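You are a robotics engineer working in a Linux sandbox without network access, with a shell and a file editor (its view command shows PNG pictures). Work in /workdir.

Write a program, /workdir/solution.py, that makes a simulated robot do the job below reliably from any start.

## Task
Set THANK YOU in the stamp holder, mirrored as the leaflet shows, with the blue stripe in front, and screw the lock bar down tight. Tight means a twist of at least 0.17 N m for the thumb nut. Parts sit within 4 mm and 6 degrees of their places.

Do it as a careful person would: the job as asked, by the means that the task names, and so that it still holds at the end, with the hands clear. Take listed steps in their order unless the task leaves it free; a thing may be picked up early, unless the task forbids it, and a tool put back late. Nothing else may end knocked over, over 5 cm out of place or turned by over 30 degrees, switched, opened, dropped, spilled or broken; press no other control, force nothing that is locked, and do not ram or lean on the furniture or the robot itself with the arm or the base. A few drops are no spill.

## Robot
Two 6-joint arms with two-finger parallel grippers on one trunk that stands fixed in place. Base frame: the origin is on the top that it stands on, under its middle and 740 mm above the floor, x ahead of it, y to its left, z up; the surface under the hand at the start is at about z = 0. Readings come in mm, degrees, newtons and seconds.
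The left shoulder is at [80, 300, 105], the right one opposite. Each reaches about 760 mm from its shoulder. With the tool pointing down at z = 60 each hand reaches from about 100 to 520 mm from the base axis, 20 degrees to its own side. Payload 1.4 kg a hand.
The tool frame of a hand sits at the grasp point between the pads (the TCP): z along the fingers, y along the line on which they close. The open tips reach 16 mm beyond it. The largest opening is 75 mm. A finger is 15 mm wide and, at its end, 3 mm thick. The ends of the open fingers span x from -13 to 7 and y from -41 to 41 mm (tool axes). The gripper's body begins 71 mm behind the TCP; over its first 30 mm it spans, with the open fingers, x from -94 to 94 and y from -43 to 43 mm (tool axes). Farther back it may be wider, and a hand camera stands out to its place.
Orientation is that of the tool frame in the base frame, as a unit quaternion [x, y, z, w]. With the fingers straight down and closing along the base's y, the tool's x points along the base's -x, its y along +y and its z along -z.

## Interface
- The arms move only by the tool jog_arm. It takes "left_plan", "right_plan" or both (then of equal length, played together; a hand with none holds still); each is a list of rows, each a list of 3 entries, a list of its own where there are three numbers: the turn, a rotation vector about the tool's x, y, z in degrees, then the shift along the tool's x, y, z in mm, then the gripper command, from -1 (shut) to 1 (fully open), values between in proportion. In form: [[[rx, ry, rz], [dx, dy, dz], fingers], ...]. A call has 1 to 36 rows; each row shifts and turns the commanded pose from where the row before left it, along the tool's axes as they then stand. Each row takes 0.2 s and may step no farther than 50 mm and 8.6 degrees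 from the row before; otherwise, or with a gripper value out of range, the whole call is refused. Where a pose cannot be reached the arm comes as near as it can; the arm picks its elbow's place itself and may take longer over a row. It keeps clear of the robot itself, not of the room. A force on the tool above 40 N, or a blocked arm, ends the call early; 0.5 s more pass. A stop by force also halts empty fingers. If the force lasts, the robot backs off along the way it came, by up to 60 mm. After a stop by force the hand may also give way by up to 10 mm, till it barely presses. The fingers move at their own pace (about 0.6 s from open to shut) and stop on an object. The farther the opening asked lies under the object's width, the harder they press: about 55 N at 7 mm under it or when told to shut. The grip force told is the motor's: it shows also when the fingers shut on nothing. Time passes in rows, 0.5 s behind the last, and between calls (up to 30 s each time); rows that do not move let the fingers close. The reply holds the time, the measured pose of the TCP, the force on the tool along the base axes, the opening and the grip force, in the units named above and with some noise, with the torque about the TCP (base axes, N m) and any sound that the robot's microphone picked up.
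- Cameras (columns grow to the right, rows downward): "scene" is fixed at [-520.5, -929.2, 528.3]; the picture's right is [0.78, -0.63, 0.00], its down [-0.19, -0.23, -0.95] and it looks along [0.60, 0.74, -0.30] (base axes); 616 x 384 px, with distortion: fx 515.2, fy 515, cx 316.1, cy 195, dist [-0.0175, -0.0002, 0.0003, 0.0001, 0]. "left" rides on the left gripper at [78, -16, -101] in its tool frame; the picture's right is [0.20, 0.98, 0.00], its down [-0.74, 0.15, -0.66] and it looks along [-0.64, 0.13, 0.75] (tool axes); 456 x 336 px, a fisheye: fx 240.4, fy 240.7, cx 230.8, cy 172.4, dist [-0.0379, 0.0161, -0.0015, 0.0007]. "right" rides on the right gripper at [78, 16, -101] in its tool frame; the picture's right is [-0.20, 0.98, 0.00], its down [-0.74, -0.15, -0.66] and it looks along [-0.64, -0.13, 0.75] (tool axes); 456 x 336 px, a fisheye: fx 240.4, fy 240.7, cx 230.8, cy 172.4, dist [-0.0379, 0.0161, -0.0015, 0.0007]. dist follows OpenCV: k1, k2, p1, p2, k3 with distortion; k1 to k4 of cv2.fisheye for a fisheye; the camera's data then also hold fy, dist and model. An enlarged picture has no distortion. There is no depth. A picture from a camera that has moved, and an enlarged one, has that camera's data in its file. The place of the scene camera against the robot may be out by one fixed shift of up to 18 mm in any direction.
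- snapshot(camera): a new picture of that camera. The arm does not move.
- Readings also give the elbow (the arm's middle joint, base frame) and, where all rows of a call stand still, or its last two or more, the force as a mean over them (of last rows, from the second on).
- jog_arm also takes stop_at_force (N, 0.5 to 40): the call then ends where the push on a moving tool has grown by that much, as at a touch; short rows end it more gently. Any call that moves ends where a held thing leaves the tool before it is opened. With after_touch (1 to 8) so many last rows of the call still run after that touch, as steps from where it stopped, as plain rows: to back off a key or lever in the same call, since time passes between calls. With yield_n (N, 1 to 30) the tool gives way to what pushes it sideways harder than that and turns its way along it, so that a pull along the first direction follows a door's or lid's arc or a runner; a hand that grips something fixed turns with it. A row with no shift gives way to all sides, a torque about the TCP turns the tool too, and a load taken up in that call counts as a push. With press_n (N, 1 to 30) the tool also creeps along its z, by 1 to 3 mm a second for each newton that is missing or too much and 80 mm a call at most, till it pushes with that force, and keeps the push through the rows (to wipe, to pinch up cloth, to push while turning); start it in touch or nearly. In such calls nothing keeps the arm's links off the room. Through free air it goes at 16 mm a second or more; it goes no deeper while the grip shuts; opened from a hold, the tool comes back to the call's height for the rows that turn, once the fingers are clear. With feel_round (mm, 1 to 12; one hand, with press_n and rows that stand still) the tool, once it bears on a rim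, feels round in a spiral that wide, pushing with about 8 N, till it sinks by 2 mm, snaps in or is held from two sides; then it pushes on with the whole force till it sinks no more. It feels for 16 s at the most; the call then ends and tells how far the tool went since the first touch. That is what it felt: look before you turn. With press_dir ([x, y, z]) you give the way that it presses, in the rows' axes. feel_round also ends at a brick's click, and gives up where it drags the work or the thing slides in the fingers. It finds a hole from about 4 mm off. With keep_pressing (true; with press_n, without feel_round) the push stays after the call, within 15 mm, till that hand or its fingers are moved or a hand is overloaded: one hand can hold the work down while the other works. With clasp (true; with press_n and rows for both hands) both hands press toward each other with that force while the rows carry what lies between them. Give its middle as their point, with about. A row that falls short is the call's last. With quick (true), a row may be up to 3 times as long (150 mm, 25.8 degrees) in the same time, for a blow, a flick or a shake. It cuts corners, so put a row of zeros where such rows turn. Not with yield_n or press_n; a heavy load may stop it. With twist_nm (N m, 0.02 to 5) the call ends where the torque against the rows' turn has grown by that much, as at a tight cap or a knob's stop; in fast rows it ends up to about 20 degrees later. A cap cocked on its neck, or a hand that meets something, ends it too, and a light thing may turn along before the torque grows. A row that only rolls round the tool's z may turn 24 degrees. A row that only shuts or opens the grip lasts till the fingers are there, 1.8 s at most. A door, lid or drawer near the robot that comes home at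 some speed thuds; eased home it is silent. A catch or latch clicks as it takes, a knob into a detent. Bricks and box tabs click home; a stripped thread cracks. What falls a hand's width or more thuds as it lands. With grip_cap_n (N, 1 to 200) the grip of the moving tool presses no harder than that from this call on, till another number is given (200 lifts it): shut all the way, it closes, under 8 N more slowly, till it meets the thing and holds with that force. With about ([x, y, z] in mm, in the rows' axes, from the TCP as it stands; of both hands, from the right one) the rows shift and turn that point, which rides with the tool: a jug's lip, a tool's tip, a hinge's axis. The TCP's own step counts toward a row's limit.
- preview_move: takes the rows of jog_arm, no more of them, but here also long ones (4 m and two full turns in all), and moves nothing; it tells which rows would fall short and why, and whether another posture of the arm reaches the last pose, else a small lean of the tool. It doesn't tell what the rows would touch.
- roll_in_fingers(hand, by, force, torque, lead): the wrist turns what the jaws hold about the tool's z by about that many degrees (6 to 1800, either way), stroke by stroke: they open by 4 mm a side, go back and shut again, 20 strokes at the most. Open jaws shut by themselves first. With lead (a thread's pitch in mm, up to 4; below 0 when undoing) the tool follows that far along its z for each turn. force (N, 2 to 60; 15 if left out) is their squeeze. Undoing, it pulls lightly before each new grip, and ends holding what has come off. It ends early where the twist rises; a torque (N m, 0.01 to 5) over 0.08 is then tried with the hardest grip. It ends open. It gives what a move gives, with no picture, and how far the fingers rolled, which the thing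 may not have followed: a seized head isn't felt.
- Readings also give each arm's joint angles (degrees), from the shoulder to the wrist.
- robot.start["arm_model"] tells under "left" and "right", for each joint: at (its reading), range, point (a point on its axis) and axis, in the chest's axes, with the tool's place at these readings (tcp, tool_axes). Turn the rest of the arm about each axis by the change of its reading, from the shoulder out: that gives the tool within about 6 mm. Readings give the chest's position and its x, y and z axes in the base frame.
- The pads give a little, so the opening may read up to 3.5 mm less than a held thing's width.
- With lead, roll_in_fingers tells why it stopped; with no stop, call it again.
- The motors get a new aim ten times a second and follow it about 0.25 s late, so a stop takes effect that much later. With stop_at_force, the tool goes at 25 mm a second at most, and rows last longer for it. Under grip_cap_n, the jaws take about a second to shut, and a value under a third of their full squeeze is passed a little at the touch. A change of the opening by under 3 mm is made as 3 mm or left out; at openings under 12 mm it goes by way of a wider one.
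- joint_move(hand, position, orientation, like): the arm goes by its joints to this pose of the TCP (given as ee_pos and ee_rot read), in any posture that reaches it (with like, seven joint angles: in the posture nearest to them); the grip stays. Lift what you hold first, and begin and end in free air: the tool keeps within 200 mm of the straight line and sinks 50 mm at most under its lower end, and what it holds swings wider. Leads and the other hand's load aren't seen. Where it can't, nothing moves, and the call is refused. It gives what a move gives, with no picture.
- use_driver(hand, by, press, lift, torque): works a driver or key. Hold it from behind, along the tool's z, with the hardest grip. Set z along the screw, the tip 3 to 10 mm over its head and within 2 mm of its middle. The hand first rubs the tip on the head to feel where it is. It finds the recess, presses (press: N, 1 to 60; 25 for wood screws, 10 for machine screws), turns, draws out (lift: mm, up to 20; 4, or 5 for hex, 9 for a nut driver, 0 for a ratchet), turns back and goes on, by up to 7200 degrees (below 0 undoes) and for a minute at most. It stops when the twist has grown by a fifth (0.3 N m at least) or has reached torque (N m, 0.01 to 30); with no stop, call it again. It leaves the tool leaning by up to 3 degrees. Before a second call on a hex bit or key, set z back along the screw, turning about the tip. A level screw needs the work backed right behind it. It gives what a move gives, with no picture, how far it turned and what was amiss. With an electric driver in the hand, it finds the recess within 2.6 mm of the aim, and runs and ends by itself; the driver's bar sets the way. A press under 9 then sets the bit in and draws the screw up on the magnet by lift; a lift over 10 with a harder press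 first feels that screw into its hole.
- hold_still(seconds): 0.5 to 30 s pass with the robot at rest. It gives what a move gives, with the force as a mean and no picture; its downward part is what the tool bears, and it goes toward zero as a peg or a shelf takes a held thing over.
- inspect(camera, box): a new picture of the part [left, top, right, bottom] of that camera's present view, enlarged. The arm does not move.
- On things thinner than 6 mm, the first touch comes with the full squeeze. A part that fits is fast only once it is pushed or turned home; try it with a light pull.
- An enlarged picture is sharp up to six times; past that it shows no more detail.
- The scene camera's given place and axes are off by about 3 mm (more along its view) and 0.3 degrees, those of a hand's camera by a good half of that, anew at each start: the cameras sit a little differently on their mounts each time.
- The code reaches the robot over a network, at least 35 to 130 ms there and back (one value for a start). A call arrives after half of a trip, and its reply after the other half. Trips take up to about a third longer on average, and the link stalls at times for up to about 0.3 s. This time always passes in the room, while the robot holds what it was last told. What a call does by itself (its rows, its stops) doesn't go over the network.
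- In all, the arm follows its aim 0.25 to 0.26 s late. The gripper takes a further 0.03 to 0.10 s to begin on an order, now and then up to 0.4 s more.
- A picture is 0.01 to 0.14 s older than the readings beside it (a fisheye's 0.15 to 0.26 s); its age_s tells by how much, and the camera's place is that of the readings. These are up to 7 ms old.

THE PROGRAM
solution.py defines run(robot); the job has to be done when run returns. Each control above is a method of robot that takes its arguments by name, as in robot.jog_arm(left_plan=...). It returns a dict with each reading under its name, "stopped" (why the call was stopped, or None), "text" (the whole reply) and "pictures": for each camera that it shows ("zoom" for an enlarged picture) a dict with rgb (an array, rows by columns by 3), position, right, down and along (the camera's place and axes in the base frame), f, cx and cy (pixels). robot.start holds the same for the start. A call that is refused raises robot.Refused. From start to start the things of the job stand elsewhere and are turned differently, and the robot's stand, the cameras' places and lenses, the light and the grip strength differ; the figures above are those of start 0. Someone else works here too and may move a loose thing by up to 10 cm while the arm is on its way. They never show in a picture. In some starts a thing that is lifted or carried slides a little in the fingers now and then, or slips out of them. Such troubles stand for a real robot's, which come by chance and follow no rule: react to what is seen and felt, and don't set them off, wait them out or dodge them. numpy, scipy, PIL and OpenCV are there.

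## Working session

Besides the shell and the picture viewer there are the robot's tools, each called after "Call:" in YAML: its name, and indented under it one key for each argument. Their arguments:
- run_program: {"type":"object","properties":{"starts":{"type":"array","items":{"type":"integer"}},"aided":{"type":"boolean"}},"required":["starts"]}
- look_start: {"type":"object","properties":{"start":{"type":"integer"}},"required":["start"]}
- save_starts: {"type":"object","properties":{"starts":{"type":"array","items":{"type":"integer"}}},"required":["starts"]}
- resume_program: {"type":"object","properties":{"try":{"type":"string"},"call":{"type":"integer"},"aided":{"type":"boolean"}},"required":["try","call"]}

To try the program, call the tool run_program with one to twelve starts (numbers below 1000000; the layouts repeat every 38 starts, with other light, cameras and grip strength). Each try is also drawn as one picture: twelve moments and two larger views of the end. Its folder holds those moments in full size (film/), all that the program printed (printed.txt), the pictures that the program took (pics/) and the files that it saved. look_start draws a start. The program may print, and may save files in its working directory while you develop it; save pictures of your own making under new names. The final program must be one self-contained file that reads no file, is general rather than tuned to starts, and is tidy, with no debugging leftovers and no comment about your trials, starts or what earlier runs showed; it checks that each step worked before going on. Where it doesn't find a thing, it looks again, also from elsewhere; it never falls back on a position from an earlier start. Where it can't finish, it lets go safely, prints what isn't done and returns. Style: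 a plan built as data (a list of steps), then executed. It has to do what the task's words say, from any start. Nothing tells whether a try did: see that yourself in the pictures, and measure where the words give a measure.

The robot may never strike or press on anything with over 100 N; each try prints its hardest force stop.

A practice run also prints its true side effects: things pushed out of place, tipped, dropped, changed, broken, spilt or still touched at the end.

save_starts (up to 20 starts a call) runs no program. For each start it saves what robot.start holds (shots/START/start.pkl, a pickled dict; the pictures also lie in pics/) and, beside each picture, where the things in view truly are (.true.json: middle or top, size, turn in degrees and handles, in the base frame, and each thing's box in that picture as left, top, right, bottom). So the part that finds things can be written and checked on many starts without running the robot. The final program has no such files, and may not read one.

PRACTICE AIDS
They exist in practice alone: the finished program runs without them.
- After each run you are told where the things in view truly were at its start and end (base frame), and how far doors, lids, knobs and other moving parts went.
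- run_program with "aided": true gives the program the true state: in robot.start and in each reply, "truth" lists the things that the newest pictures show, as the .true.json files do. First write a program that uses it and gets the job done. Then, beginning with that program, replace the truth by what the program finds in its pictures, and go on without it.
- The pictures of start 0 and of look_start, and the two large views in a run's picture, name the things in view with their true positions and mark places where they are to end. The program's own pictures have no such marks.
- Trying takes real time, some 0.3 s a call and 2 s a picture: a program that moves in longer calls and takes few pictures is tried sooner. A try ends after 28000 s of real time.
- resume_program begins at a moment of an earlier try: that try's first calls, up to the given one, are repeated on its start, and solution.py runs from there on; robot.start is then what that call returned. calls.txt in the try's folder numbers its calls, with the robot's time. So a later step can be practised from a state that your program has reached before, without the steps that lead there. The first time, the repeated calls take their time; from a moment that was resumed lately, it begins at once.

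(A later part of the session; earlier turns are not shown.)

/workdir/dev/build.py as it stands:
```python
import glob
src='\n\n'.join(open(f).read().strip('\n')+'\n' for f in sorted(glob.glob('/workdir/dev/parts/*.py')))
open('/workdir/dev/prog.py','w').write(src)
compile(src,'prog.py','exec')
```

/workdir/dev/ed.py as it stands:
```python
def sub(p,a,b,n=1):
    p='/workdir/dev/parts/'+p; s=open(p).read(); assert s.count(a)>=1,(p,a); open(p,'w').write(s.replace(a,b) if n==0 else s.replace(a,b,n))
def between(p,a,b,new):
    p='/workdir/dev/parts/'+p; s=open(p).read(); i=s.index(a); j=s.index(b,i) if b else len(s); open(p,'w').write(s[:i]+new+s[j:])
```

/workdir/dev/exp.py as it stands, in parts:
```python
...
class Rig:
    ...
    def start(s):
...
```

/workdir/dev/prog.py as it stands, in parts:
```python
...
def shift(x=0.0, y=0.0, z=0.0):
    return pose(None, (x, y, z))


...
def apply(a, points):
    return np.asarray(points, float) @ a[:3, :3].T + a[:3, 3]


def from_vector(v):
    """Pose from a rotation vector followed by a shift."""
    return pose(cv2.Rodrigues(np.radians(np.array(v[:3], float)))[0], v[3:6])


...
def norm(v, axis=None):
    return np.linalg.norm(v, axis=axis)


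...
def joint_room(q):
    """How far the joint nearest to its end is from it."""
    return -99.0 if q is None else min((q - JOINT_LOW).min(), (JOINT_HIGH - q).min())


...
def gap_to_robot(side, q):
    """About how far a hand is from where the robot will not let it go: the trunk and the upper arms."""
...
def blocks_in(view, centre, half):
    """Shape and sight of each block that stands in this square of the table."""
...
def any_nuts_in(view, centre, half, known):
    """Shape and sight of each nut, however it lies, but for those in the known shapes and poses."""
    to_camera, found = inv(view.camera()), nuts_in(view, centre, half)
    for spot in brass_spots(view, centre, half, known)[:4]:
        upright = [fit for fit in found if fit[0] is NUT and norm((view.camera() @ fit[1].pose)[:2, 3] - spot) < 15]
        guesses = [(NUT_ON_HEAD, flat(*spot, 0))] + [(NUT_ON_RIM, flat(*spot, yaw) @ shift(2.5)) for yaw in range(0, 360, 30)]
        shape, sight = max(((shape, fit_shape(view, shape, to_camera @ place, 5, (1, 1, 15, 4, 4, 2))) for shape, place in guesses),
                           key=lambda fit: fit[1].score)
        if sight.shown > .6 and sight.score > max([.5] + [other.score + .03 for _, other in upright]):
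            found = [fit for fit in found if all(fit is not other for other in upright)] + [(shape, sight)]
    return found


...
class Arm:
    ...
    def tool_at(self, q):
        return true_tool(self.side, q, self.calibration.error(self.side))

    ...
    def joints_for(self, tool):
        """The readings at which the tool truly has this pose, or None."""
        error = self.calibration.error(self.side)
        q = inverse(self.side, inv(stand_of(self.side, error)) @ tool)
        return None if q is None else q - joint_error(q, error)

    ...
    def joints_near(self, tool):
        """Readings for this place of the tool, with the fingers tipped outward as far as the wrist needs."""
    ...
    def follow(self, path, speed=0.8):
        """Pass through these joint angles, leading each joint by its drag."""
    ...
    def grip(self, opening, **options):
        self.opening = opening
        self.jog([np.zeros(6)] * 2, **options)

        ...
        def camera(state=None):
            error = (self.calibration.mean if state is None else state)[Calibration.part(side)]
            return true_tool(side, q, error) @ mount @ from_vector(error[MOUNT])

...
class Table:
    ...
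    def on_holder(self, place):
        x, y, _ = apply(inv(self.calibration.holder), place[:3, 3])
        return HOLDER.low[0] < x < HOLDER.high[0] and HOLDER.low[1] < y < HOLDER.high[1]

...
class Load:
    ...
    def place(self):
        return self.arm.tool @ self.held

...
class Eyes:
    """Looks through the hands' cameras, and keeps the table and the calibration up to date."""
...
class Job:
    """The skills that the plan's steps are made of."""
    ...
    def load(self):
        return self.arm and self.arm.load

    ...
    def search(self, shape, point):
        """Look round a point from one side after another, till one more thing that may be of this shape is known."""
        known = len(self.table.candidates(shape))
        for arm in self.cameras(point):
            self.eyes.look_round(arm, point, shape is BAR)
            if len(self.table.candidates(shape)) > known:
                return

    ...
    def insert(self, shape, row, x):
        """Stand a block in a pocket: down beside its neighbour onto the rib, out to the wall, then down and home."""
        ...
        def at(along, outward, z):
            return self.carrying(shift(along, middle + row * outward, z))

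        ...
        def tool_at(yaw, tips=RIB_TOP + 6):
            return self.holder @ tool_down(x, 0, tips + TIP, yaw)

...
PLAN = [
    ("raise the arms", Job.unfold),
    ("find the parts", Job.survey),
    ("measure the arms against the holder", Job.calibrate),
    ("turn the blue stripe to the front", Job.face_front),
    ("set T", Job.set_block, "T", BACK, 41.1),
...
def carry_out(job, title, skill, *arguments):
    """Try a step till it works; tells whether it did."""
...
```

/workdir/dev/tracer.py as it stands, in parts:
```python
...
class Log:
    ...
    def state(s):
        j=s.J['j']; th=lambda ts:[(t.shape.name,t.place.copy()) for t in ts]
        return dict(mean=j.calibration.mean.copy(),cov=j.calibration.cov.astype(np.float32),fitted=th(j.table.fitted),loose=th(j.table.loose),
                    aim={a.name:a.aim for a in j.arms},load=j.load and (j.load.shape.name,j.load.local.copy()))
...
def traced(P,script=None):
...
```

View /tmp/a.png

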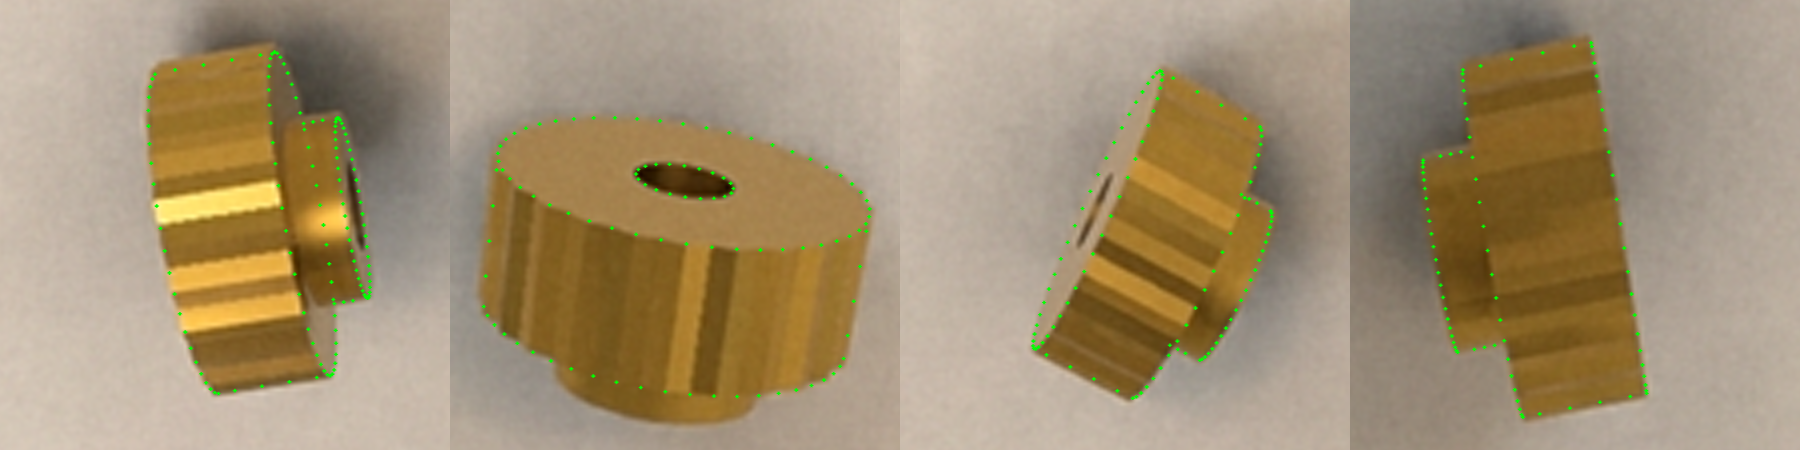

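```bash
cd /workdir/dev; python - <<'E'
from ed import *
sub('40_find.py','sight.score > max([.5] +','sight.score > max([.45] +')
E
python build.py; cat > /tmp/t2.py <<'E'
import sys,time,os,glob; sys.path.insert(0,'/workdir/dev')
from exact import *
import prog as P
for run in sys.argv[1:]:
    if not os.path.exists('/workdir/runs/%s/state.pkl'%run): print('no state',run); continue
    L=load(run)
    idx=[i for i in range(150,len(L)-1) if L[i][0]=='inspect' and L[i-1][0]=='jog_arm' and L[i-2][0]!='inspect'][:400]
    n=0; out=[]
    for i in idx:
        if not any(L[k][0]=='preview_move' for k in range(i-3,i)): continue
        j,arm,v,R,P=at(run,i)
        p=v.picture; d=v.camera()[:3,:3]@np.array([(228-p['cx'])/p['f'],(228-p['cy'])/p['f'],1]); e=v.camera()[:3,3]
        if d[2]>-.3: continue
        centre=(e+d*(10-e[2])/d[2])[:2]
        if j.table.on_holder(P.shift(*centre)): continue
        bl=P.blocks_in(v,centre,75); f=P.any_nuts_in(v,centre,75,[(s,si.pose) for s,si in bl]); n+=1
        T=[t for t in (L[i][2].get('truth') or L[i-1][2].get('truth') or []) if 'nut' in t['name']]
        for s,si in f:
            q=(v.camera()@si.pose)[:3,3]
            out.append('%d:%s%.0f %.2f d%.0f'%(i,s.name,s.high[2],si.score,min([np.linalg.norm(q[:2]-t['centre'][:2]) for t in T],default=-1)))
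    print(run,n,out)
E
ls /workdir/runs/*/state.pkl | head -20; timeout 550 python /tmp/t2.py 037_start26 037_start6
```

```text
/workdir/runs/037_start26/state.pkl
/workdir/runs/037_start6/state.pkl
037_start26 15 ['314:nut13 0.68 d5', '455:nut13 0.72 d6', '854:nut13 0.77 d4']
037_start6 23 ['150:nut13 0.71 d4', '595:nut13 0.66 d7', '630:nut13 0.79 d3']
```

```bash
cd /workdir/dev; cat > x_fall2.py <<'E'
"""dev: lets the bar and each nut fall after the first lift(s), to practise finding and righting them"""
import numpy as np,contextlib,os,re
import prog as P
def script(R):
    job=P.Job(R); left={'bar':1,'nut':2}; rng=np.random.default_rng(int(re.search(r'start(\d+)',os.getcwd())[1]))
    rise=P.Job.rise
    def show(name):
        print('TRUTH',[(t['name'],np.round(t['centre']),round(t.get('yaw',0)),round(t.get('tilt',0))) for t in R.truth if name in t['name'] and 'centre' in t])
    def rise2(j,arm):
        rise(j,arm)
        if j.load and left.get(j.load.shape.name,0)>0:
            name=j.load.shape.name; left[name]-=1; R.J['last']=name
            t=arm.tool
            vs=[(50,0,0),(-50,0,0)] if name=='bar' else [(0,65,0),(0,-60,0),(0,75,0),(55,0,0),(-55,0,0),(0,-75,0)]
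            for k in rng.permutation(len(vs)):
                v=vs[k]; q=arm.joints_for(P.shift(z=rng.uniform(10,40))@t@P.from_vector(np.r_[v,0,0,0]))
                if P.joint_room(q)>2 and P.gap_to_robot(arm.side,q)>15 and P.apply(arm.tool_at(q),P.BODY)[:,2].min()>55: break
            else: return
            with contextlib.suppress(P.Trouble): arm.follow([q])
            print('DROPPING',name,v,j.load.place[:3,3])
            arm.grip(60); arm.follow([arm.joints_near(P.shift(z=30)@t)]); arm.grip(0); show(name)
    P.Job.rise=rise2
    lo=P.Eyes.look_over
    def look_over(e,*a,**k):
        r=lo(e,*a,**k)
        if 'last' in R.J and (job.left_at is not None or any(isinstance(t.shape,P.Fallen) for t in r) or not r): show(R.J['last'])
        return r
    P.Eyes.look_over=look_over
    for step in P.PLAN[:4]+P.PLAN[15:19]+P.PLAN[-1:]:
        P.carry_out(job,*step)
    print('finished')
E
cat > ../solution.py <<'E'
import sys,os,re; sys.path.insert(0,'/workdir/dev')
import prog, tracer, x_fall2
n=int(re.search(r'start(\d+)',os.getcwd())[1])
run=tracer.traced(prog,x_fall2.script if n in (2,4,7,10,13) else None)
E
python build.py; cp prog.py versions/v038.py; python -c "import prog; print([s[0] for s in prog.PLAN[15:19]])"
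```

```text
['put the lock bar on', 'get the lock bar down onto the rib', 'put the right nut on', 'put the left nut on']
```

Call:
run_program:
  starts: [2,4,7,10,13,18,6,26,9]
  aided: true

```text
start 2: the program ran to its end; ended at 1625 s after 968 calls; force stops 0; side effects: none; picture: runs/038_start2/film.png
truly, at the start (base frame, mm): stamp holder middle [331.0, 49.0, 21.0], turned -81.0 degrees; letter t block middle [348.0, -326.0, 17.0], turned 63.0 degrees; letter h block middle [395.0, 299.0, 17.0], turned 131.0 degrees; letter a block middle [392.0, -115.0, 17.0], turned -168.0 degrees; letter n block middle [233.0, -80.0, 17.0], turned -108.0 degrees; letter k block middle [424.0, 151.0, 17.0], turned 38.0 degrees; heart block middle [168.0, 145.0, 17.0], turned -86.0 degrees; letter y block middle [455.0, -190.0, 17.0], turned 177.0 degrees; letter o block middle [149.0, -134.0, 17.0], turned 48.0 degrees; letter u block middle [197.0, -13.0, 17.0], turned -86.0 degrees; heart block middle [200.0, 311.0, 17.0], turned 57.0 degrees; lock bar middle [464.0, -40.0, 6.0], turned 87.0 degrees; thumb nut middle [481.0, 75.0, 7.0], turned 62.0 degrees; thumb nut middle [282.0, -99.0, 7.0], turned 132.0 degrees; lantern post middle [435.0, -383.0, 80.0], turned 90.0 degrees; letter v block middle [325.0, 265.0, 17.0], turned -89.0 degrees
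truly, at the end (base frame, mm): stamp holder middle [331.0, 49.0, 21.0], turned -81.0 degrees; letter t block middle [348.0, -326.0, 17.0], turned 63.0 degrees; letter h block middle [395.0, 299.0, 17.0], turned 131.0 degrees; letter a block middle [392.0, -115.0, 17.0], turned -168.0 degrees; letter n block middle [233.0, -80.0, 17.0], turned -108.0 degrees; letter k block middle [424.0, 151.0, 17.0], turned 38.0 degrees; heart block middle [168.0, 145.0, 17.0], turned -86.0 degrees; letter y block middle [455.0, -190.0, 17.0], turned 177.0 degrees; letter o block middle [149.0, -134.0, 17.0], turned 48.0 degrees; letter u block middle [195.0, -1.0, 17.0], turned -86.0 degrees; heart block middle [200.0, 311.0, 17.0], turned 57.0 degrees; lock bar middle [334.0, 49.0, 24.0], turned -81.0 degrees; thumb nut middle [345.0, -20.0, 37.0], turned 55.0 degrees; thumb nut middle [324.0, 119.0, 37.0], turned -50.0 degrees; pink mailer middle [112.0, 690.0, 2.0], turned -90.0 degrees; pink mailer back wall middle [203.0, 690.0, 2.0], turned to -0.0 degrees (shut 90.0, open 0.0)
truly, parts that move: pink mailer back wall turns from 90 (shut) to 0 (open) degrees: -0 at the start, -0 to -0 on the way, -0 at the end; pink mailer right back ear turns from 90 (shut) to 0 (open) degrees: 0 at the start, 0 to 0 on the way, 0 at the end; pink mailer right outer wall turns from 90 (shut) to 0 (open) degrees: -0 at the start, -0 to -0 on the way, -0 at the end; pink mailer right lid wing turns from 90 (shut) to 0 (open) degrees: 0 at the start, 0 to 0 on the way, 0 at the end
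finished

start 4: the program ran to its end; ended at 1796 s after 1387 calls; force stops 0; side effects: none; picture: runs/038_start4/film.png
truly, at the start (base frame, mm): stamp holder middle [294.0, 5.0, 21.0], turned -93.0 degrees; letter t block middle [151.0, 45.0, 17.0], turned 79.0 degrees; letter h block middle [269.0, 207.0, 17.0], turned 90.0 degrees; letter a block middle [277.0, -135.0, 17.0], turned -134.0 degrees; letter n block middle [352.0, 257.0, 17.0], turned -15.0 degrees; letter k block middle [104.0, -62.0, 17.0], turned -28.0 degrees; heart block middle [248.0, 129.0, 17.0], turned 78.0 degrees; letter y block middle [309.0, -190.0, 17.0], turned 132.0 degrees; letter o block middle [378.0, -225.0, 17.0], turned -36.0 degrees; letter u block middle [154.0, 85.0, 17.0], turned -177.0 degrees; lock bar middle [404.0, 51.0, 6.0], turned 69.0 degrees; thumb nut middle [203.0, 81.0, 7.0], turned 142.0 degrees; thumb nut middle [159.0, -80.0, 7.0], turned -24.0 degrees; lantern post middle [385.0, -383.0, 80.0], turned 90.0 degrees; lantern post middle [385.0, -431.0, 80.0], turned 90.0 degrees; letter v block middle [275.0, 265.0, 17.0], turned -89.0 degrees
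truly, at the end (base frame, mm): stamp holder middle [294.0, 5.0, 21.0], turned -93.0 degrees; letter t block middle [151.0, 45.0, 17.0], turned 79.0 degrees; letter h block middle [269.0, 207.0, 17.0], turned 90.0 degrees; letter a block middle [277.0, -135.0, 17.0], turned -134.0 degrees; letter n block middle [352.0, 257.0, 17.0], turned -15.0 degrees; letter k block middle [104.0, -62.0, 17.0], turned -28.0 degrees; heart block middle [248.0, 129.0, 17.0], turned 78.0 degrees; letter y block middle [309.0, -190.0, 17.0], turned 132.0 degrees; letter o block middle [378.0, -225.0, 17.0], turned -36.0 degrees; letter u block middle [154.0, 85.0, 17.0], turned -177.0 degrees; heart block middle [138.0, 174.0, 17.0], turned 25.0 degrees; lock bar middle [423.0, 45.0, 9.0], turned 65.0 degrees; thumb nut middle [264.0, 79.0, 19.0], turned 21.0 degrees; thumb nut middle [294.0, -65.0, 25.0], turned 78.0 degrees; pink mailer back wall middle [153.0, 690.0, 2.0], turned to -0.0 degrees (shut 90.0, open 0.0); pink mailer middle [62.0, 690.0, 2.0], turned -90.0 degrees
truly, parts that move: pink mailer back wall turns from 90 (shut) to 0 (open) degrees: -0 at the start, -0 to -0 on the way, -0 at the end; pink mailer right back ear turns from 90 (shut) to 0 (open) degrees: 0 at the start, 0 to 0 on the way, 0 at the end; pink mailer right lid wing turns from 90 (shut) to 0 (open) degrees: 0 at the start, 0 to 0 on the way, 0 at the end
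finished

start 7: the program ran to its end; ended at 1463 s after 825 calls; force stops 0; side effects: none; picture: runs/038_start7/film.png
truly, at the start (base frame, mm): stamp holder middle [339.0, -2.0, 21.0], turned -97.0 degrees; letter t block middle [425.0, -150.0, 17.0], turned -177.0 degrees; letter h block middle [452.0, 131.0, 17.0], turned -114.0 degrees; letter a block middle [196.0, 226.0, 17.0], turned 159.0 degrees; letter n block middle [313.0, 160.0, 17.0], turned -15.0 degrees; letter k block middle [242.0, -11.0, 17.0], turned 14.0 degrees; heart block middle [262.0, 149.0, 17.0], turned 102.0 degrees; letter y block middle [146.0, -48.0, 17.0], turned 149.0 degrees; letter o block middle [405.0, -262.0, 17.0], turned -166.0 degrees; letter u block middle [234.0, 305.0, 17.0], turned 163.0 degrees; heart block middle [286.0, -162.0, 17.0], turned 39.0 degrees; lock bar middle [446.0, -34.0, 6.0], turned 100.0 degrees; thumb nut middle [238.0, 48.0, 7.0], turned 99.0 degrees; thumb nut middle [130.0, 24.0, 7.0], turned 71.0 degrees; lantern post middle [435.0, -383.0, 80.0], turned 90.0 degrees; letter v block middle [325.0, 265.0, 17.0], turned -89.0 degrees
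truly, at the end (base frame, mm): stamp holder middle [339.0, -2.0, 21.0], turned -97.0 degrees; letter t block middle [425.0, -150.0, 17.0], turned -177.0 degrees; letter h block middle [452.0, 131.0, 17.0], turned -114.0 degrees; letter a block middle [196.0, 226.0, 17.0], turned 159.0 degrees; letter n block middle [313.0, 160.0, 17.0], turned -15.0 degrees; letter k block middle [242.0, -11.0, 17.0], turned 14.0 degrees; heart block middle [262.0, 149.0, 17.0], turned 102.0 degrees; letter y block middle [146.0, -49.0, 17.0], turned 149.0 degrees; letter o block middle [405.0, -262.0, 17.0], turned -166.0 degrees; letter u block middle [234.0, 305.0, 17.0], turned 163.0 degrees; heart block middle [286.0, -162.0, 17.0], turned 39.0 degrees; lock bar middle [342.0, -3.0, 24.0], turned 83.0 degrees; thumb nut middle [333.0, -72.0, 42.0], turned 28.0 degrees; thumb nut middle [351.0, 67.0, 37.0], turned -82.0 degrees; pink mailer middle [112.0, 690.0, 2.0], turned -90.0 degrees; pink mailer back wall middle [203.0, 690.0, 2.0], turned to -0.0 degrees (shut 90.0, open 0.0)
truly, parts that move: pink mailer back wall turns from 90 (shut) to 0 (open) degrees: -0 at the start, -0 to -0 on the way, -0 at the end; pink mailer right back ear turns from 90 (shut) to 0 (open) degrees: 0 at the start, 0 to 0 on the way, 0 at the end; pink mailer right outer wall turns from 90 (shut) to 0 (open) degrees: -0 at the start, -0 to -0 on the way, -0 at the end; pink mailer right lid wing turns from 90 (shut) to 0 (open) degrees: 0 at the start, 0 to 0 on the way, 0 at the end
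finished

start 10: the program ran to its end; ended at 493 s after 347 calls; force stops 0; side effects: none; picture: runs/038_start10/film.png
truly, at the start (base frame, mm): stamp holder middle [333.0, -20.0, 21.0], turned -87.0 degrees; letter t block middle [448.0, 111.0, 17.0], turned 113.0 degrees; letter a block middle [225.0, -65.0, 17.0], turned 49.0 degrees; letter n block middle [139.0, -67.0, 17.0], turned -86.0 degrees; letter k block middle [288.0, 135.0, 17.0], turned -82.0 degrees; heart block middle [458.0, 189.0, 17.0], turned -2.0 degrees; letter y block middle [164.0, -186.0, 17.0], turned 58.0 degrees; letter o block middle [325.0, -211.0, 17.0], turned 177.0 degrees; letter u block middle [174.0, 27.0, 17.0], turned 129.0 degrees; heart block middle [109.0, 134.0, 17.0], turned 160.0 degrees; lock bar middle [454.0, -73.0, 6.0], turned -96.0 degrees; thumb nut middle [380.0, -164.0, 7.0], turned 62.0 degrees; thumb nut middle [275.0, -246.0, 7.0], turned 57.0 degrees; letter e block middle [325.0, -295.0, 17.0], turned -87.0 degrees; letter v block middle [325.0, 215.0, 17.0], turned -89.0 degrees; lantern post middle [435.0, -433.0, 80.0], turned 90.0 degrees
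truly, at the end (base frame, mm): stamp holder middle [333.0, -20.0, 21.0], turned -87.0 degrees; letter t block middle [448.0, 111.0, 17.0], turned 113.0 degrees; letter a block middle [225.0, -65.0, 17.0], turned 49.0 degrees; letter n block middle [139.0, -67.0, 17.0], turned -86.0 degrees; letter k block middle [288.0, 135.0, 17.0], turned -82.0 degrees; heart block middle [458.0, 189.0, 17.0], turned -2.0 degrees; letter y block middle [164.0, -186.0, 17.0], turned 58.0 degrees; letter o block middle [325.0, -211.0, 17.0], turned 177.0 degrees; letter u block middle [174.0, 27.0, 17.0], turned 129.0 degrees; heart block middle [109.0, 134.0, 17.0], turned 160.0 degrees; lock bar middle [447.0, -64.0, 9.0], turned -108.0 degrees; thumb nut middle [348.0, -283.0, 13.0], turned 41.0 degrees; thumb nut middle [341.0, -90.0, 42.0], turned -6.0 degrees; doily panel middle [285.0, -575.0, 59.0], turned 0.0 degrees; pink mailer lid middle [291.0, 640.0, 2.0], turned to -0.0 degrees (shut 90.0, open 0.0); doily panel middle [285.0, -537.0, 59.0], turned 0.0 degrees
truly, parts that move: pink mailer back wall turns from 90 (shut) to 0 (open) degrees: -0 at the start, -0 to -0 on the way, -0 at the end; pink mailer right back ear turns from 90 (shut) to 0 (open) degrees: 0 at the start, 0 to 0 on the way, 0 at the end; pink mailer right lid wing turns from 90 (shut) to 0 (open) degrees: 0 at the start, 0 to 0 on the way, 0 at the end; pink mailer left outer wall turns from 90 (shut) to 0 (open) degrees: -0 at the start, -0 to -0 on the way, -0 at the end; pink mailer front wall turns from 90 (shut) to 0 (open) degrees: 0 at the start, 0 to 0 on the way, 0 at the end; pink mailer lid turns from 90 (shut) to 0 (open) degrees: -0 at the start, -0 to -0 on the way, -0 at the end
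finished

start 13: the program ran to its end; ended at 803 s after 483 calls; force stops 0; side effects: none; picture: runs/038_start13/film.png
truly, at the start (base frame, mm): stamp holder middle [352.0, 47.0, 21.0], turned -84.0 degrees; letter t block middle [246.0, 72.0, 17.0], turned 104.0 degrees; letter h block middle [222.0, 126.0, 17.0], turned -11.0 degrees; letter a block middle [212.0, 202.0, 17.0], turned 29.0 degrees; letter n block middle [235.0, 7.0, 17.0], turned -117.0 degrees; letter k block middle [244.0, 314.0, 17.0], turned -115.0 degrees; heart block middle [488.0, 110.0, 17.0], turned 119.0 degrees; letter y block middle [510.0, -198.0, 17.0], turned 76.0 degrees; letter o block middle [71.0, -129.0, 17.0], turned -137.0 degrees; heart block middle [267.0, 256.0, 17.0], turned -52.0 degrees; lock bar middle [455.0, -38.0, 6.0], turned -84.0 degrees; thumb nut middle [176.0, -142.0, 7.0], turned -125.0 degrees; thumb nut middle [475.0, 229.0, 7.0], turned -4.0 degrees; letter e block middle [325.0, -195.0, 17.0], turned -87.0 degrees; letter v block middle [325.0, 315.0, 17.0], turned -89.0 degrees; lantern post middle [435.0, -333.0, 80.0], turned 90.0 degrees
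truly, at the end (base frame, mm): stamp holder middle [351.0, 47.0, 21.0], turned -84.0 degrees; letter t block middle [246.0, 72.0, 17.0], turned 104.0 degrees; letter h block middle [222.0, 126.0, 17.0], turned -11.0 degrees; letter a block middle [212.0, 202.0, 17.0], turned 29.0 degrees; letter n block middle [235.0, 7.0, 17.0], turned -117.0 degrees; letter k block middle [244.0, 314.0, 17.0], turned -115.0 degrees; heart block middle [488.0, 110.0, 17.0], turned 119.0 degrees; letter y block middle [510.0, -198.0, 17.0], turned 76.0 degrees; letter o block middle [71.0, -129.0, 17.0], turned -137.0 degrees; letter u block middle [75.0, 163.0, 17.0], turned 31.0 degrees; heart block middle [267.0, 256.0, 17.0], turned -52.0 degrees; lock bar middle [355.0, 48.0, 24.0], turned -84.0 degrees; thumb nut middle [348.0, 117.0, 42.0], turned 151.0 degrees; thumb nut middle [362.0, -22.0, 37.0], turned -72.0 degrees; doily panel middle [285.0, -475.0, 59.0], turned 0.0 degrees; pink mailer tuck flap middle [377.0, 740.0, 2.0], turned to -0.0 degrees (shut 90.0, open 0.0)
truly, parts that move: pink mailer right back ear turns from 90 (shut) to 0 (open) degrees: 0 at the start, 0 to 0 on the way, 0 at the end; pink mailer back wall turns from 90 (shut) to 0 (open) degrees: -0 at the start, -0 to -0 on the way, -0 at the end; pink mailer right lid wing turns from 90 (shut) to 0 (open) degrees: 0 at the start, 0 to 0 on the way, 0 at the end; pink mailer right inner wall turns from 90 (shut) to 0 (open) degrees: 0 at the start, 0 to 0 on the way, 0 at the end; pink mailer right outer wall turns from 90 (shut) to 0 (open) degrees: -0 at the start, -0 to -0 on the way, -0 at the end; pink mailer lid turns from 90 (shut) to 0 (open) degrees: -0 at the start, -0 to -0 on the way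, -0 at the end; pink mailer tuck flap turns from 90 (shut) to 0 (open) degrees: -0 at the start, -0 to -0 on the way, -0 at the end
finished

start 18: the program ran to its end; ended at 1891 s after 1026 calls; force stops 0; side effects: none; picture: runs/038_start18/film.png
truly, at the start (base frame, mm): stamp holder middle [315.0, 69.0, 21.0], turned 89.0 degrees; letter t block middle [333.0, -101.0, 17.0], turned 122.0 degrees; letter h block middle [134.0, 294.0, 17.0], turned 32.0 degrees; letter a block middle [147.0, 76.0, 17.0], turned 60.0 degrees; letter n block middle [270.0, 199.0, 17.0], turned 26.0 degrees; letter k block middle [260.0, 320.0, 17.0], turned -111.0 degrees; heart block middle [202.0, 111.0, 17.0], turned 153.0 degrees; letter y block middle [281.0, -72.0, 17.0], turned -81.0 degrees; letter o block middle [379.0, -213.0, 17.0], turned -141.0 degrees; letter u block middle [245.0, -132.0, 17.0], turned -113.0 degrees; heart block middle [169.0, 196.0, 17.0], turned 34.0 degrees; lock bar middle [440.0, -50.0, 6.0], turned -114.0 degrees; thumb nut middle [450.0, -191.0, 7.0], turned 158.0 degrees; thumb nut middle [556.0, -183.0, 7.0], turned 4.0 degrees; lantern post middle [435.0, -383.0, 80.0], turned 90.0 degrees; letter v block middle [325.0, 265.0, 17.0], turned -89.0 degrees
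truly, at the end (base frame, mm): stamp holder middle [312.0, 72.0, 21.0], turned -94.0 degrees; letter t block middle [335.0, 30.0, 29.0], turned -94.0 degrees; letter h block middle [336.0, 50.0, 29.0], turned -94.0 degrees; letter a block middle [338.0, 70.0, 29.0], turned -94.0 degrees; letter n block middle [339.0, 90.0, 29.0], turned -94.0 degrees; letter k block middle [340.0, 111.0, 29.0], turned -94.0 degrees; heart block middle [291.0, 33.0, 29.0], turned -94.0 degrees; letter y block middle [293.0, 53.0, 29.0], turned -94.0 degrees; letter o block middle [295.0, 73.0, 29.0], turned -94.0 degrees; letter u block middle [296.0, 93.0, 29.0], turned -94.0 degrees; heart block middle [297.0, 113.0, 29.0], turned -94.0 degrees; lock bar middle [316.0, 71.0, 24.0], turned -94.0 degrees; thumb nut middle [311.0, 2.0, 36.0], turned -42.0 degrees; thumb nut middle [321.0, 142.0, 36.0], turned 47.0 degrees; pink mailer middle [112.0, 690.0, 2.0], turned -90.0 degrees; pink mailer back wall middle [203.0, 690.0, 2.0], turned to -0.0 degrees (shut 90.0, open 0.0)
truly, parts that move: pink mailer front wall turns from 90 (shut) to 0 (open) degrees: 0 at the start, 0 to 0 on the way, 0 at the end; pink mailer right outer wall turns from 90 (shut) to 0 (open) degrees: -0 at the start, -0 to -0 on the way, -0 at the end; pink mailer right wall top turns from 90 (shut) to 0 (open) degrees: 0 at the start, 0 to 0 on the way, 0 at the end; pink mailer right back ear turns from 90 (shut) to 0 (open) degrees: 0 at the start, 0 to 0 on the way, 0 at the end; pink mailer right lid wing turns from 90 (shut) to 0 (open) degrees: 0 at the start, 0 to 0 on the way, 0 at the end; pink mailer back wall turns from 90 (shut) to 0 (open) degrees: -0 at the start, -0 to -0 on the way, -0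 at the end; pink mailer right inner wall turns from 90 (shut) to 0 (open) degrees: 0 at the start, 0 to 0 on the way, 0 at the end
THANK YOU is set and the lock bar is tight.

start 6: the program ran to its end; ended at 1783 s after 955 calls; force stops 0; side effects: none; picture: runs/038_start6/film.png
truly, at the start (base frame, mm): stamp holder middle [258.0, 47.0, 21.0], turned -89.0 degrees; letter t block middle [0.0, -124.0, 17.0], turned 81.0 degrees; letter h block middle [149.0, 14.0, 17.0], turned -124.0 degrees; letter a block middle [300.0, -125.0, 17.0], turned -64.0 degrees; letter k block middle [127.0, 183.0, 17.0], turned 51.0 degrees; heart block middle [203.0, 336.0, 17.0], turned 75.0 degrees; letter y block middle [135.0, 66.0, 17.0], turned 124.0 degrees; letter o block middle [99.0, -46.0, 17.0], turned 161.0 degrees; letter u block middle [210.0, 170.0, 17.0], turned -158.0 degrees; heart block middle [387.0, 148.0, 17.0], turned -153.0 degrees; lock bar middle [373.0, 22.0, 6.0], turned -103.0 degrees; thumb nut middle [25.0, -79.0, 7.0], turned 39.0 degrees; thumb nut middle [316.0, -198.0, 7.0], turned -121.0 degrees; lantern post middle [335.0, -383.0, 80.0], turned 90.0 degrees; lantern post middle [335.0, -431.0, 80.0], turned 90.0 degrees; letter v block middle [225.0, 265.0, 17.0], turned -89.0 degrees
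truly, at the end (base frame, mm): stamp holder middle [257.0, 47.0, 21.0], turned -89.0 degrees; letter t block middle [283.0, 6.0, 29.0], turned -89.0 degrees; letter h block middle [283.0, 26.0, 29.0], turned -89.0 degrees; letter a block middle [282.0, 46.0, 29.0], turned -89.0 degrees; letter n block middle [282.0, 66.0, 29.0], turned 91.0 degrees; letter k block middle [282.0, 87.0, 29.0], turned -89.0 degrees; heart block middle [238.0, 87.0, 29.0], turned -89.0 degrees; letter y block middle [239.0, 26.0, 29.0], turned -89.0 degrees; letter o block middle [239.0, 46.0, 29.0], turned 91.0 degrees; letter u block middle [239.0, 67.0, 29.0], turned -88.0 degrees; heart block middle [240.0, 6.0, 29.0], turned -89.0 degrees; lock bar middle [261.0, 47.0, 24.0], turned -89.0 degrees; thumb nut middle [262.0, -23.0, 36.0], turned -62.0 degrees; thumb nut middle [259.0, 117.0, 36.0], turned 15.0 degrees; pink mailer back wall middle [103.0, 690.0, 2.0], turned to -0.0 degrees (shut 90.0, open 0.0); doily panel middle [185.0, -525.0, 59.0], turned 0.0 degrees
truly, parts that move: pink mailer back wall turns from 90 (shut) to 0 (open) degrees: -0 at the start, -0 to -0 on the way, -0 at the end; pink mailer lid turns from 90 (shut) to 0 (open) degrees: -0 at the start, -0 to -0 on the way, -0 at the end; pink mailer right back ear turns from 90 (shut) to 0 (open) degrees: 0 at the start, 0 to 0 on the way, 0 at the end; pink mailer right lid wing turns from 90 (shut) to 0 (open) degrees: 0 at the start, 0 to 0 on the way, 0 at the end
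THANK YOU is set and the lock bar is tight.

start 26: the program ran to its end; ended at 1666 s after 881 calls; force stops 0; side effects: none; picture: runs/038_start26/film.png
truly, at the start (base frame, mm): stamp holder middle [278.0, 41.0, 21.0], turned -93.0 degrees; letter t block middle [266.0, -152.0, 17.0], turned 166.0 degrees; letter h block middle [188.0, 34.0, 17.0], turned -59.0 degrees; letter a block middle [107.0, 125.0, 17.0], turned -87.0 degrees; letter n block middle [78.0, 49.0, 17.0], turned 104.0 degrees; letter k block middle [152.0, 218.0, 17.0], turned 22.0 degrees; heart block middle [263.0, 227.0, 17.0], turned 94.0 degrees; letter y block middle [341.0, -123.0, 17.0], turned 82.0 degrees; letter o block middle [134.0, 49.0, 17.0], turned -149.0 degrees; letter u block middle [252.0, -94.0, 17.0], turned 30.0 degrees; heart block middle [269.0, 174.0, 17.0], turned -36.0 degrees; lock bar middle [386.0, -17.0, 6.0], turned -91.0 degrees; thumb nut middle [327.0, 173.0, 7.0], turned -151.0 degrees; thumb nut middle [409.0, -189.0, 7.0], turned -2.0 degrees; lantern post middle [385.0, -383.0, 80.0], turned 90.0 degrees; lantern post middle [385.0, -431.0, 80.0], turned 90.0 degrees
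truly, at the end (base frame, mm): stamp holder middle [277.0, 41.0, 21.0], turned -93.0 degrees; letter t block middle [300.0, -1.0, 29.0], turned -93.0 degrees; letter h block middle [301.0, 19.0, 29.0], turned -93.0 degrees; letter a block middle [302.0, 39.0, 29.0], turned -93.0 degrees; letter n block middle [303.0, 59.0, 29.0], turned 87.0 degrees; letter k block middle [304.0, 79.0, 29.0], turned -93.0 degrees; heart block middle [261.0, 82.0, 29.0], turned -93.0 degrees; letter y block middle [258.0, 21.0, 29.0], turned -93.0 degrees; letter o block middle [259.0, 41.0, 29.0], turned -93.0 degrees; letter u block middle [260.0, 62.0, 29.0], turned -92.0 degrees; heart block middle [257.0, 1.0, 29.0], turned -93.0 degrees; lock bar middle [280.0, 41.0, 24.0], turned -93.0 degrees; thumb nut middle [276.0, -29.0, 36.0], turned 102.0 degrees; thumb nut middle [284.0, 111.0, 36.0], turned 136.0 degrees; pink mailer back wall middle [153.0, 690.0, 2.0], turned to -0.0 degrees (shut 90.0, open 0.0); pink mailer middle [62.0, 690.0, 2.0], turned -90.0 degrees
truly, parts that move: pink mailer right lid wing turns from 90 (shut) to 0 (open) degrees: 0 at the start, 0 to 0 on the way, 0 at the end; pink mailer right back ear turns from 90 (shut) to 0 (open) degrees: 0 at the start, 0 to 0 on the way, 0 at the end; pink mailer back wall turns from 90 (shut) to 0 (open) degrees: -0 at the start, -0 to -0 on the way, -0 at the end
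THANK YOU is set and the lock bar is tight.

start 9: the program ran to its end; ended at 1765 s after 904 calls; force stops 0; side effects: none; picture: runs/038_start9/film.png
truly, at the start (base frame, mm): stamp holder middle [261.0, 19.0, 21.0], turned -97.0 degrees; letter t block middle [416.0, -83.0, 17.0], turned -168.0 degrees; letter h block middle [111.0, 135.0, 17.0], turned -26.0 degrees; letter a block middle [225.0, -119.0, 17.0], turned 112.0 degrees; letter n block middle [408.0, 246.0, 17.0], turned -119.0 degrees; letter k block middle [338.0, 182.0, 17.0], turned 64.0 degrees; heart block middle [292.0, 154.0, 17.0], turned -97.0 degrees; letter y block middle [404.0, -142.0, 17.0], turned -178.0 degrees; letter o block middle [43.0, -104.0, 17.0], turned 117.0 degrees; letter u block middle [254.0, 196.0, 17.0], turned 127.0 degrees; heart block middle [109.0, 51.0, 17.0], turned -7.0 degrees; lock bar middle [391.0, 30.0, 6.0], turned 57.0 degrees; thumb nut middle [356.0, -221.0, 7.0], turned 26.0 degrees; thumb nut middle [123.0, -119.0, 7.0], turned -177.0 degrees; lantern post middle [385.0, -333.0, 80.0], turned 90.0 degrees; letter v block middle [275.0, 315.0, 17.0], turned -89.0 degrees
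truly, at the end (base frame, mm): stamp holder middle [260.0, 19.0, 21.0], turned -97.0 degrees; letter t block middle [281.0, -24.0, 29.0], turned -97.0 degrees; letter h block middle [283.0, -4.0, 29.0], turned -97.0 degrees; letter a block middle [285.0, 16.0, 29.0], turned -97.0 degrees; letter n block middle [288.0, 36.0, 29.0], turned 83.0 degrees; letter k block middle [290.0, 55.0, 29.0], turned -97.0 degrees; heart block middle [237.0, -19.0, 29.0], turned -97.0 degrees; letter y block middle [240.0, 1.0, 29.0], turned -97.0 degrees; letter o block middle [243.0, 21.0, 29.0], turned 83.0 degrees; letter u block middle [245.0, 42.0, 29.0], turned -96.0 degrees; heart block middle [247.0, 62.0, 29.0], turned -97.0 degrees; lock bar middle [264.0, 19.0, 24.0], turned -97.0 degrees; thumb nut middle [272.0, 89.0, 36.0], turned 69.0 degrees; thumb nut middle [256.0, -50.0, 36.0], turned 69.0 degrees; pink mailer right back ear middle [151.0, 624.0, 2.0], turned to 0.0 degrees (shut 90.0, open 0.0); pink mailer back wall middle [153.0, 740.0, 2.0], turned to -0.0 degrees (shut 90.0, open 0.0)
truly, parts that move: pink mailer right lid wing turns from 90 (shut) to 0 (open) degrees: 0 at the start, 0 to 0 on the way, 0 at the end; pink mailer lid turns from 90 (shut) to 0 (open) degrees: -0 at the start, -0 to -0 on the way, -0 at the end; pink mailer right back ear turns from 90 (shut) to 0 (open) degrees: 0 at the start, 0 to 0 on the way, 0 at the end; pink mailer back wall turns from 90 (shut) to 0 (open) degrees: -0 at the start, -0 to -0 on the way, -0 at the end
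THANK YOU is set and the lock bar is tight.
```

```bash
cd /workdir
for s in 10; do echo "#### $s"; grep -v "^ *[0-9]* *[0-9]*   at \|  holder\|  load\|rubbed" runs/038_start$s/out.txt | sed -n '/put the lock bar on/,$p' | cut -c1-200 | head -120; done
```

```text
#### 10
 141  172 ===== put the lock bar on
 141  172 move bar right turn 180 lean 10 sway 0 (460 -69 -95) -> (342 -21 -86) effort 0.3 last
 150  189   measure 0.51 0.82 s1.9 [ 2.1  0.6 -0.6  1.1  2.  -4.2]
 151  191   slid [ 0.5 -0.2  0.2 -1.6  0.8 -5.5]
 152  191   measure 0.44 0.99 s1.6 [ 1.2  0.3 -0.2 -1.8  0.6 -3.3]
 157  207  took w16.6 [-0.2 -0.2  0.1  0.7 -0.  -2.5]
DROPPING bar (50, 0, 0) [480.3 -72.6  82.4]
TRUTH [('lock bar', array([447., -64.,   9.]), -108, 90)]
put the lock bar on: it slipped out
 162  218 RECOVER
 164  221 SEARCH bar [468.2 -71.2]
put the lock bar on: its goal is out of reach
 166  221 RECOVER
 167  222 SEARCH bar [456.2 -54.9]
put the lock bar on: its goal is out of reach
 174  226 RECOVER
 175  228 SEARCH bar [454.  -66.8]
put the lock bar on: its goal is out of reach
 177  228 RECOVER
 178  230 SEARCH bar [454.  -66.8]
put the lock bar on: its goal is out of reach
 180  230 RECOVER
 181  231 SEARCH bar [454.  -66.9]
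put the lock bar on: its goal is out of reach
 183  231 RECOVER
 184  233 ===== get the lock bar down onto the rib
 184  233  stroke left (0, 0)
 195  261  bar down True TRUE 
 195  261 ===== put the right nut on
 195  261 SEARCH nut [453.9 -66.9]
 230  322 move nut right turn 0 lean 0 sway 0 (387 -162 -0) -> (347 -91 -61) effort 0.0 last
 239  340   measure 0.73 1.00 s0.6 [-0.   0.3  0.  -1.5 -4.6  1.3]
 241  344   slid [-0.2 -0.3  0.1 -3.2 -3.1 -2.3]
 242  344   measure 0.72 1.00 s0.4 [ 0.1  0.3  0.  -0.8  0.9  0.8]
 245  352  took w23.8 [ 0.   0.  -0.1  1.1  0.  -0.3]
DROPPING nut (-55, 0, 0) [ 386.8 -153.4   83.6]
TRUTH [('thumb nut', array([ 380., -238.,    7.]), 65, 0), ('thumb nut', array([ 275., -246.,    7.]), 57, 0)]
put the right nut on: it slipped out
 252  365 RECOVER
 254  368 SEARCH nut [ 383.3 -164.8]
 256  368 move nut right turn 0 lean 0 sway 0 (385 -240 -0) -> (347 -91 -61) effort 0.0 last
 262  372   measure 0.71 1.00 s0.4 [ 0.1  0.1 -0.  -0.6  0.4  0.9]
 263  375   slid [-0.1 -0.3  0.   0.4  0.3 -3. ]
 264  375   measure 0.75 1.00 s0.6 [-0.   0.2  0.  -0.7 -0.5  1.1]
 267  383  took w23.6 [ 0.1  0.1  0.  -0.7  0.  -0.1]
DROPPING nut (-55, 0, 0) [ 383.7 -226.2  100.1]
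TRUTH [('thumb nut', array([ 348., -283.,   13.]), 41, 90), ('thumb nut', array([ 275., -246.,    7.]), 57, 0)]
put the right nut on: it slipped out
 273  396 RECOVER
 275  398 SEARCH nut [ 383.6 -238.2]
 277  398   fallen fallen nut 25 (354 -288 -49) 0.61 1.00 z0.4
TRUTH [('thumb nut', array([ 348., -283.,   13.]), 41, 90), ('thumb nut', array([ 275., -246.,    7.]), 57, 0)]
TRUTH [('thumb nut', array([ 348., -283.,   13.]), 41, 90), ('thumb nut', array([ 275., -246.,    7.]), 57, 0)]
 278  398 move nut right turn 0 lean 0 sway 0 (282 -244 -0) -> (347 -91 -61) effort 0.0 last
 283  402   measure 0.72 1.00 s0.3 [ 0.1  0.3 -0.  -4.2 -1.2  0.7]
 284  404   slid [-0.   0.1  0.1  1.5  0.6  0.4]
 285  404   measure 0.76 1.00 s0.3 [ 0.1  0.3 -0.   0.1 -0.1  0.5]
 288  413  took w23.8 [ 0.1 -0.3  0.1  1.4  0.   0.3]
 299  424   part Stud 0.48 1.00 s0.0 [-0.1  0.  -0.  -0.4  0.2  1.7] False TRUE nut[82 6 70 y83 t1]
 309  456   part Nut 0.72 1.00 s0.6 [-0.  -0.  -0.  -0.9  0.   0.4] True TRUE nut[70 1 42 y81 t0]
 309  456 ===== put the left nut on
put the left nut on: it is out of reach
 309  456 RECOVER
 311  460 SEARCH nut [ 354.2 -287.3]
TRUTH [('thumb nut', array([ 348., -283.,   13.]), 41, 90), ('thumb nut', array([341., -90.,  42.]), -6, 0)]
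TRUTH [('thumb nut', array([ 348., -283.,   13.]), 41, 90), ('thumb nut', array([341., -90.,  42.]), -6, 0)]
 324  472   fallen fallen nut 25 (354 -287 -49) 0.60 1.00 z0.8
TRUTH [('thumb nut', array([ 348., -283.,   13.]), 41, 90), ('thumb nut', array([341., -90.,  42.]), -6, 0)]
TRUTH [('thumb nut', array([ 348., -283.,   13.]), 41, 90), ('thumb nut', array([341., -90.,  42.]), -6, 0)]
put the left nut on: it is out of reach
 325  472 RECOVER
 326  474 SEARCH nut [ 354.5 -286.7]
 328  474   fallen fallen nut 25 (355 -287 -49) 0.61 1.00 z1.1
TRUTH [('thumb nut', array([ 348., -283.,   13.]), 41, 90), ('thumb nut', array([341., -90.,  42.]), -6, 0)]
TRUTH [('thumb nut', array([ 348., -283.,   13.]), 41, 90), ('thumb nut', array([341., -90.,  42.]), -6, 0)]
put the left nut on: it is out of reach
 329  474 RECOVER
 330  476 SEARCH nut [ 354.7 -286.6]
 332  476   fallen fallen nut 25 (355 -287 -49) 0.61 1.00 z1.0
TRUTH [('thumb nut', array([ 348., -283.,   13.]), 41, 90), ('thumb nut', array([341., -90.,  42.]), -6, 0)]
TRUTH [('thumb nut', array([ 348., -283.,   13.]), 41, 90), ('thumb nut', array([341., -90.,  42.]), -6, 0)]
put the left nut on: it is out of reach
 333  476 RECOVER
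 334  478 SEARCH nut [ 354.6 -286.5]
 336  478   fallen fallen nut 25 (355 -286 -49) 0.60 1.00 z0.8
TRUTH [('thumb nut', array([ 348., -283.,   13.]), 41, 90), ('thumb nut', array([341., -90.,  42.]), -6, 0)]
TRUTH [('thumb nut', array([ 348., -283.,   13.]), 41, 90), ('thumb nut', array([341., -90.,  42.]), -6, 0)]
put the left nut on: it is out of reach
 337  478 RECOVER
 338  481 SEARCH nut [ 354.6 -286.3]
 340  481   fallen fallen nut 25 (355 -287 -49) 0.62 1.00 z1.1
TRUTH [('thumb nut', array([ 348., -283.,   13.]), 41, 90), ('thumb nut', array([341., -90.,  42.]), -6, 0)]
TRUTH [('thumb nut', array([ 348., -283.,   13.]), 41, 90), ('thumb nut', array([341., -90.,  42.]), -6, 0)]
put the left nut on: it is out of reach
 341  481 RECOVER
 342  483 ===== take the hands away
 342  483 RECOVER
finished
END clock 493 calls 347 pics 151 cpu 46 mem 262
```

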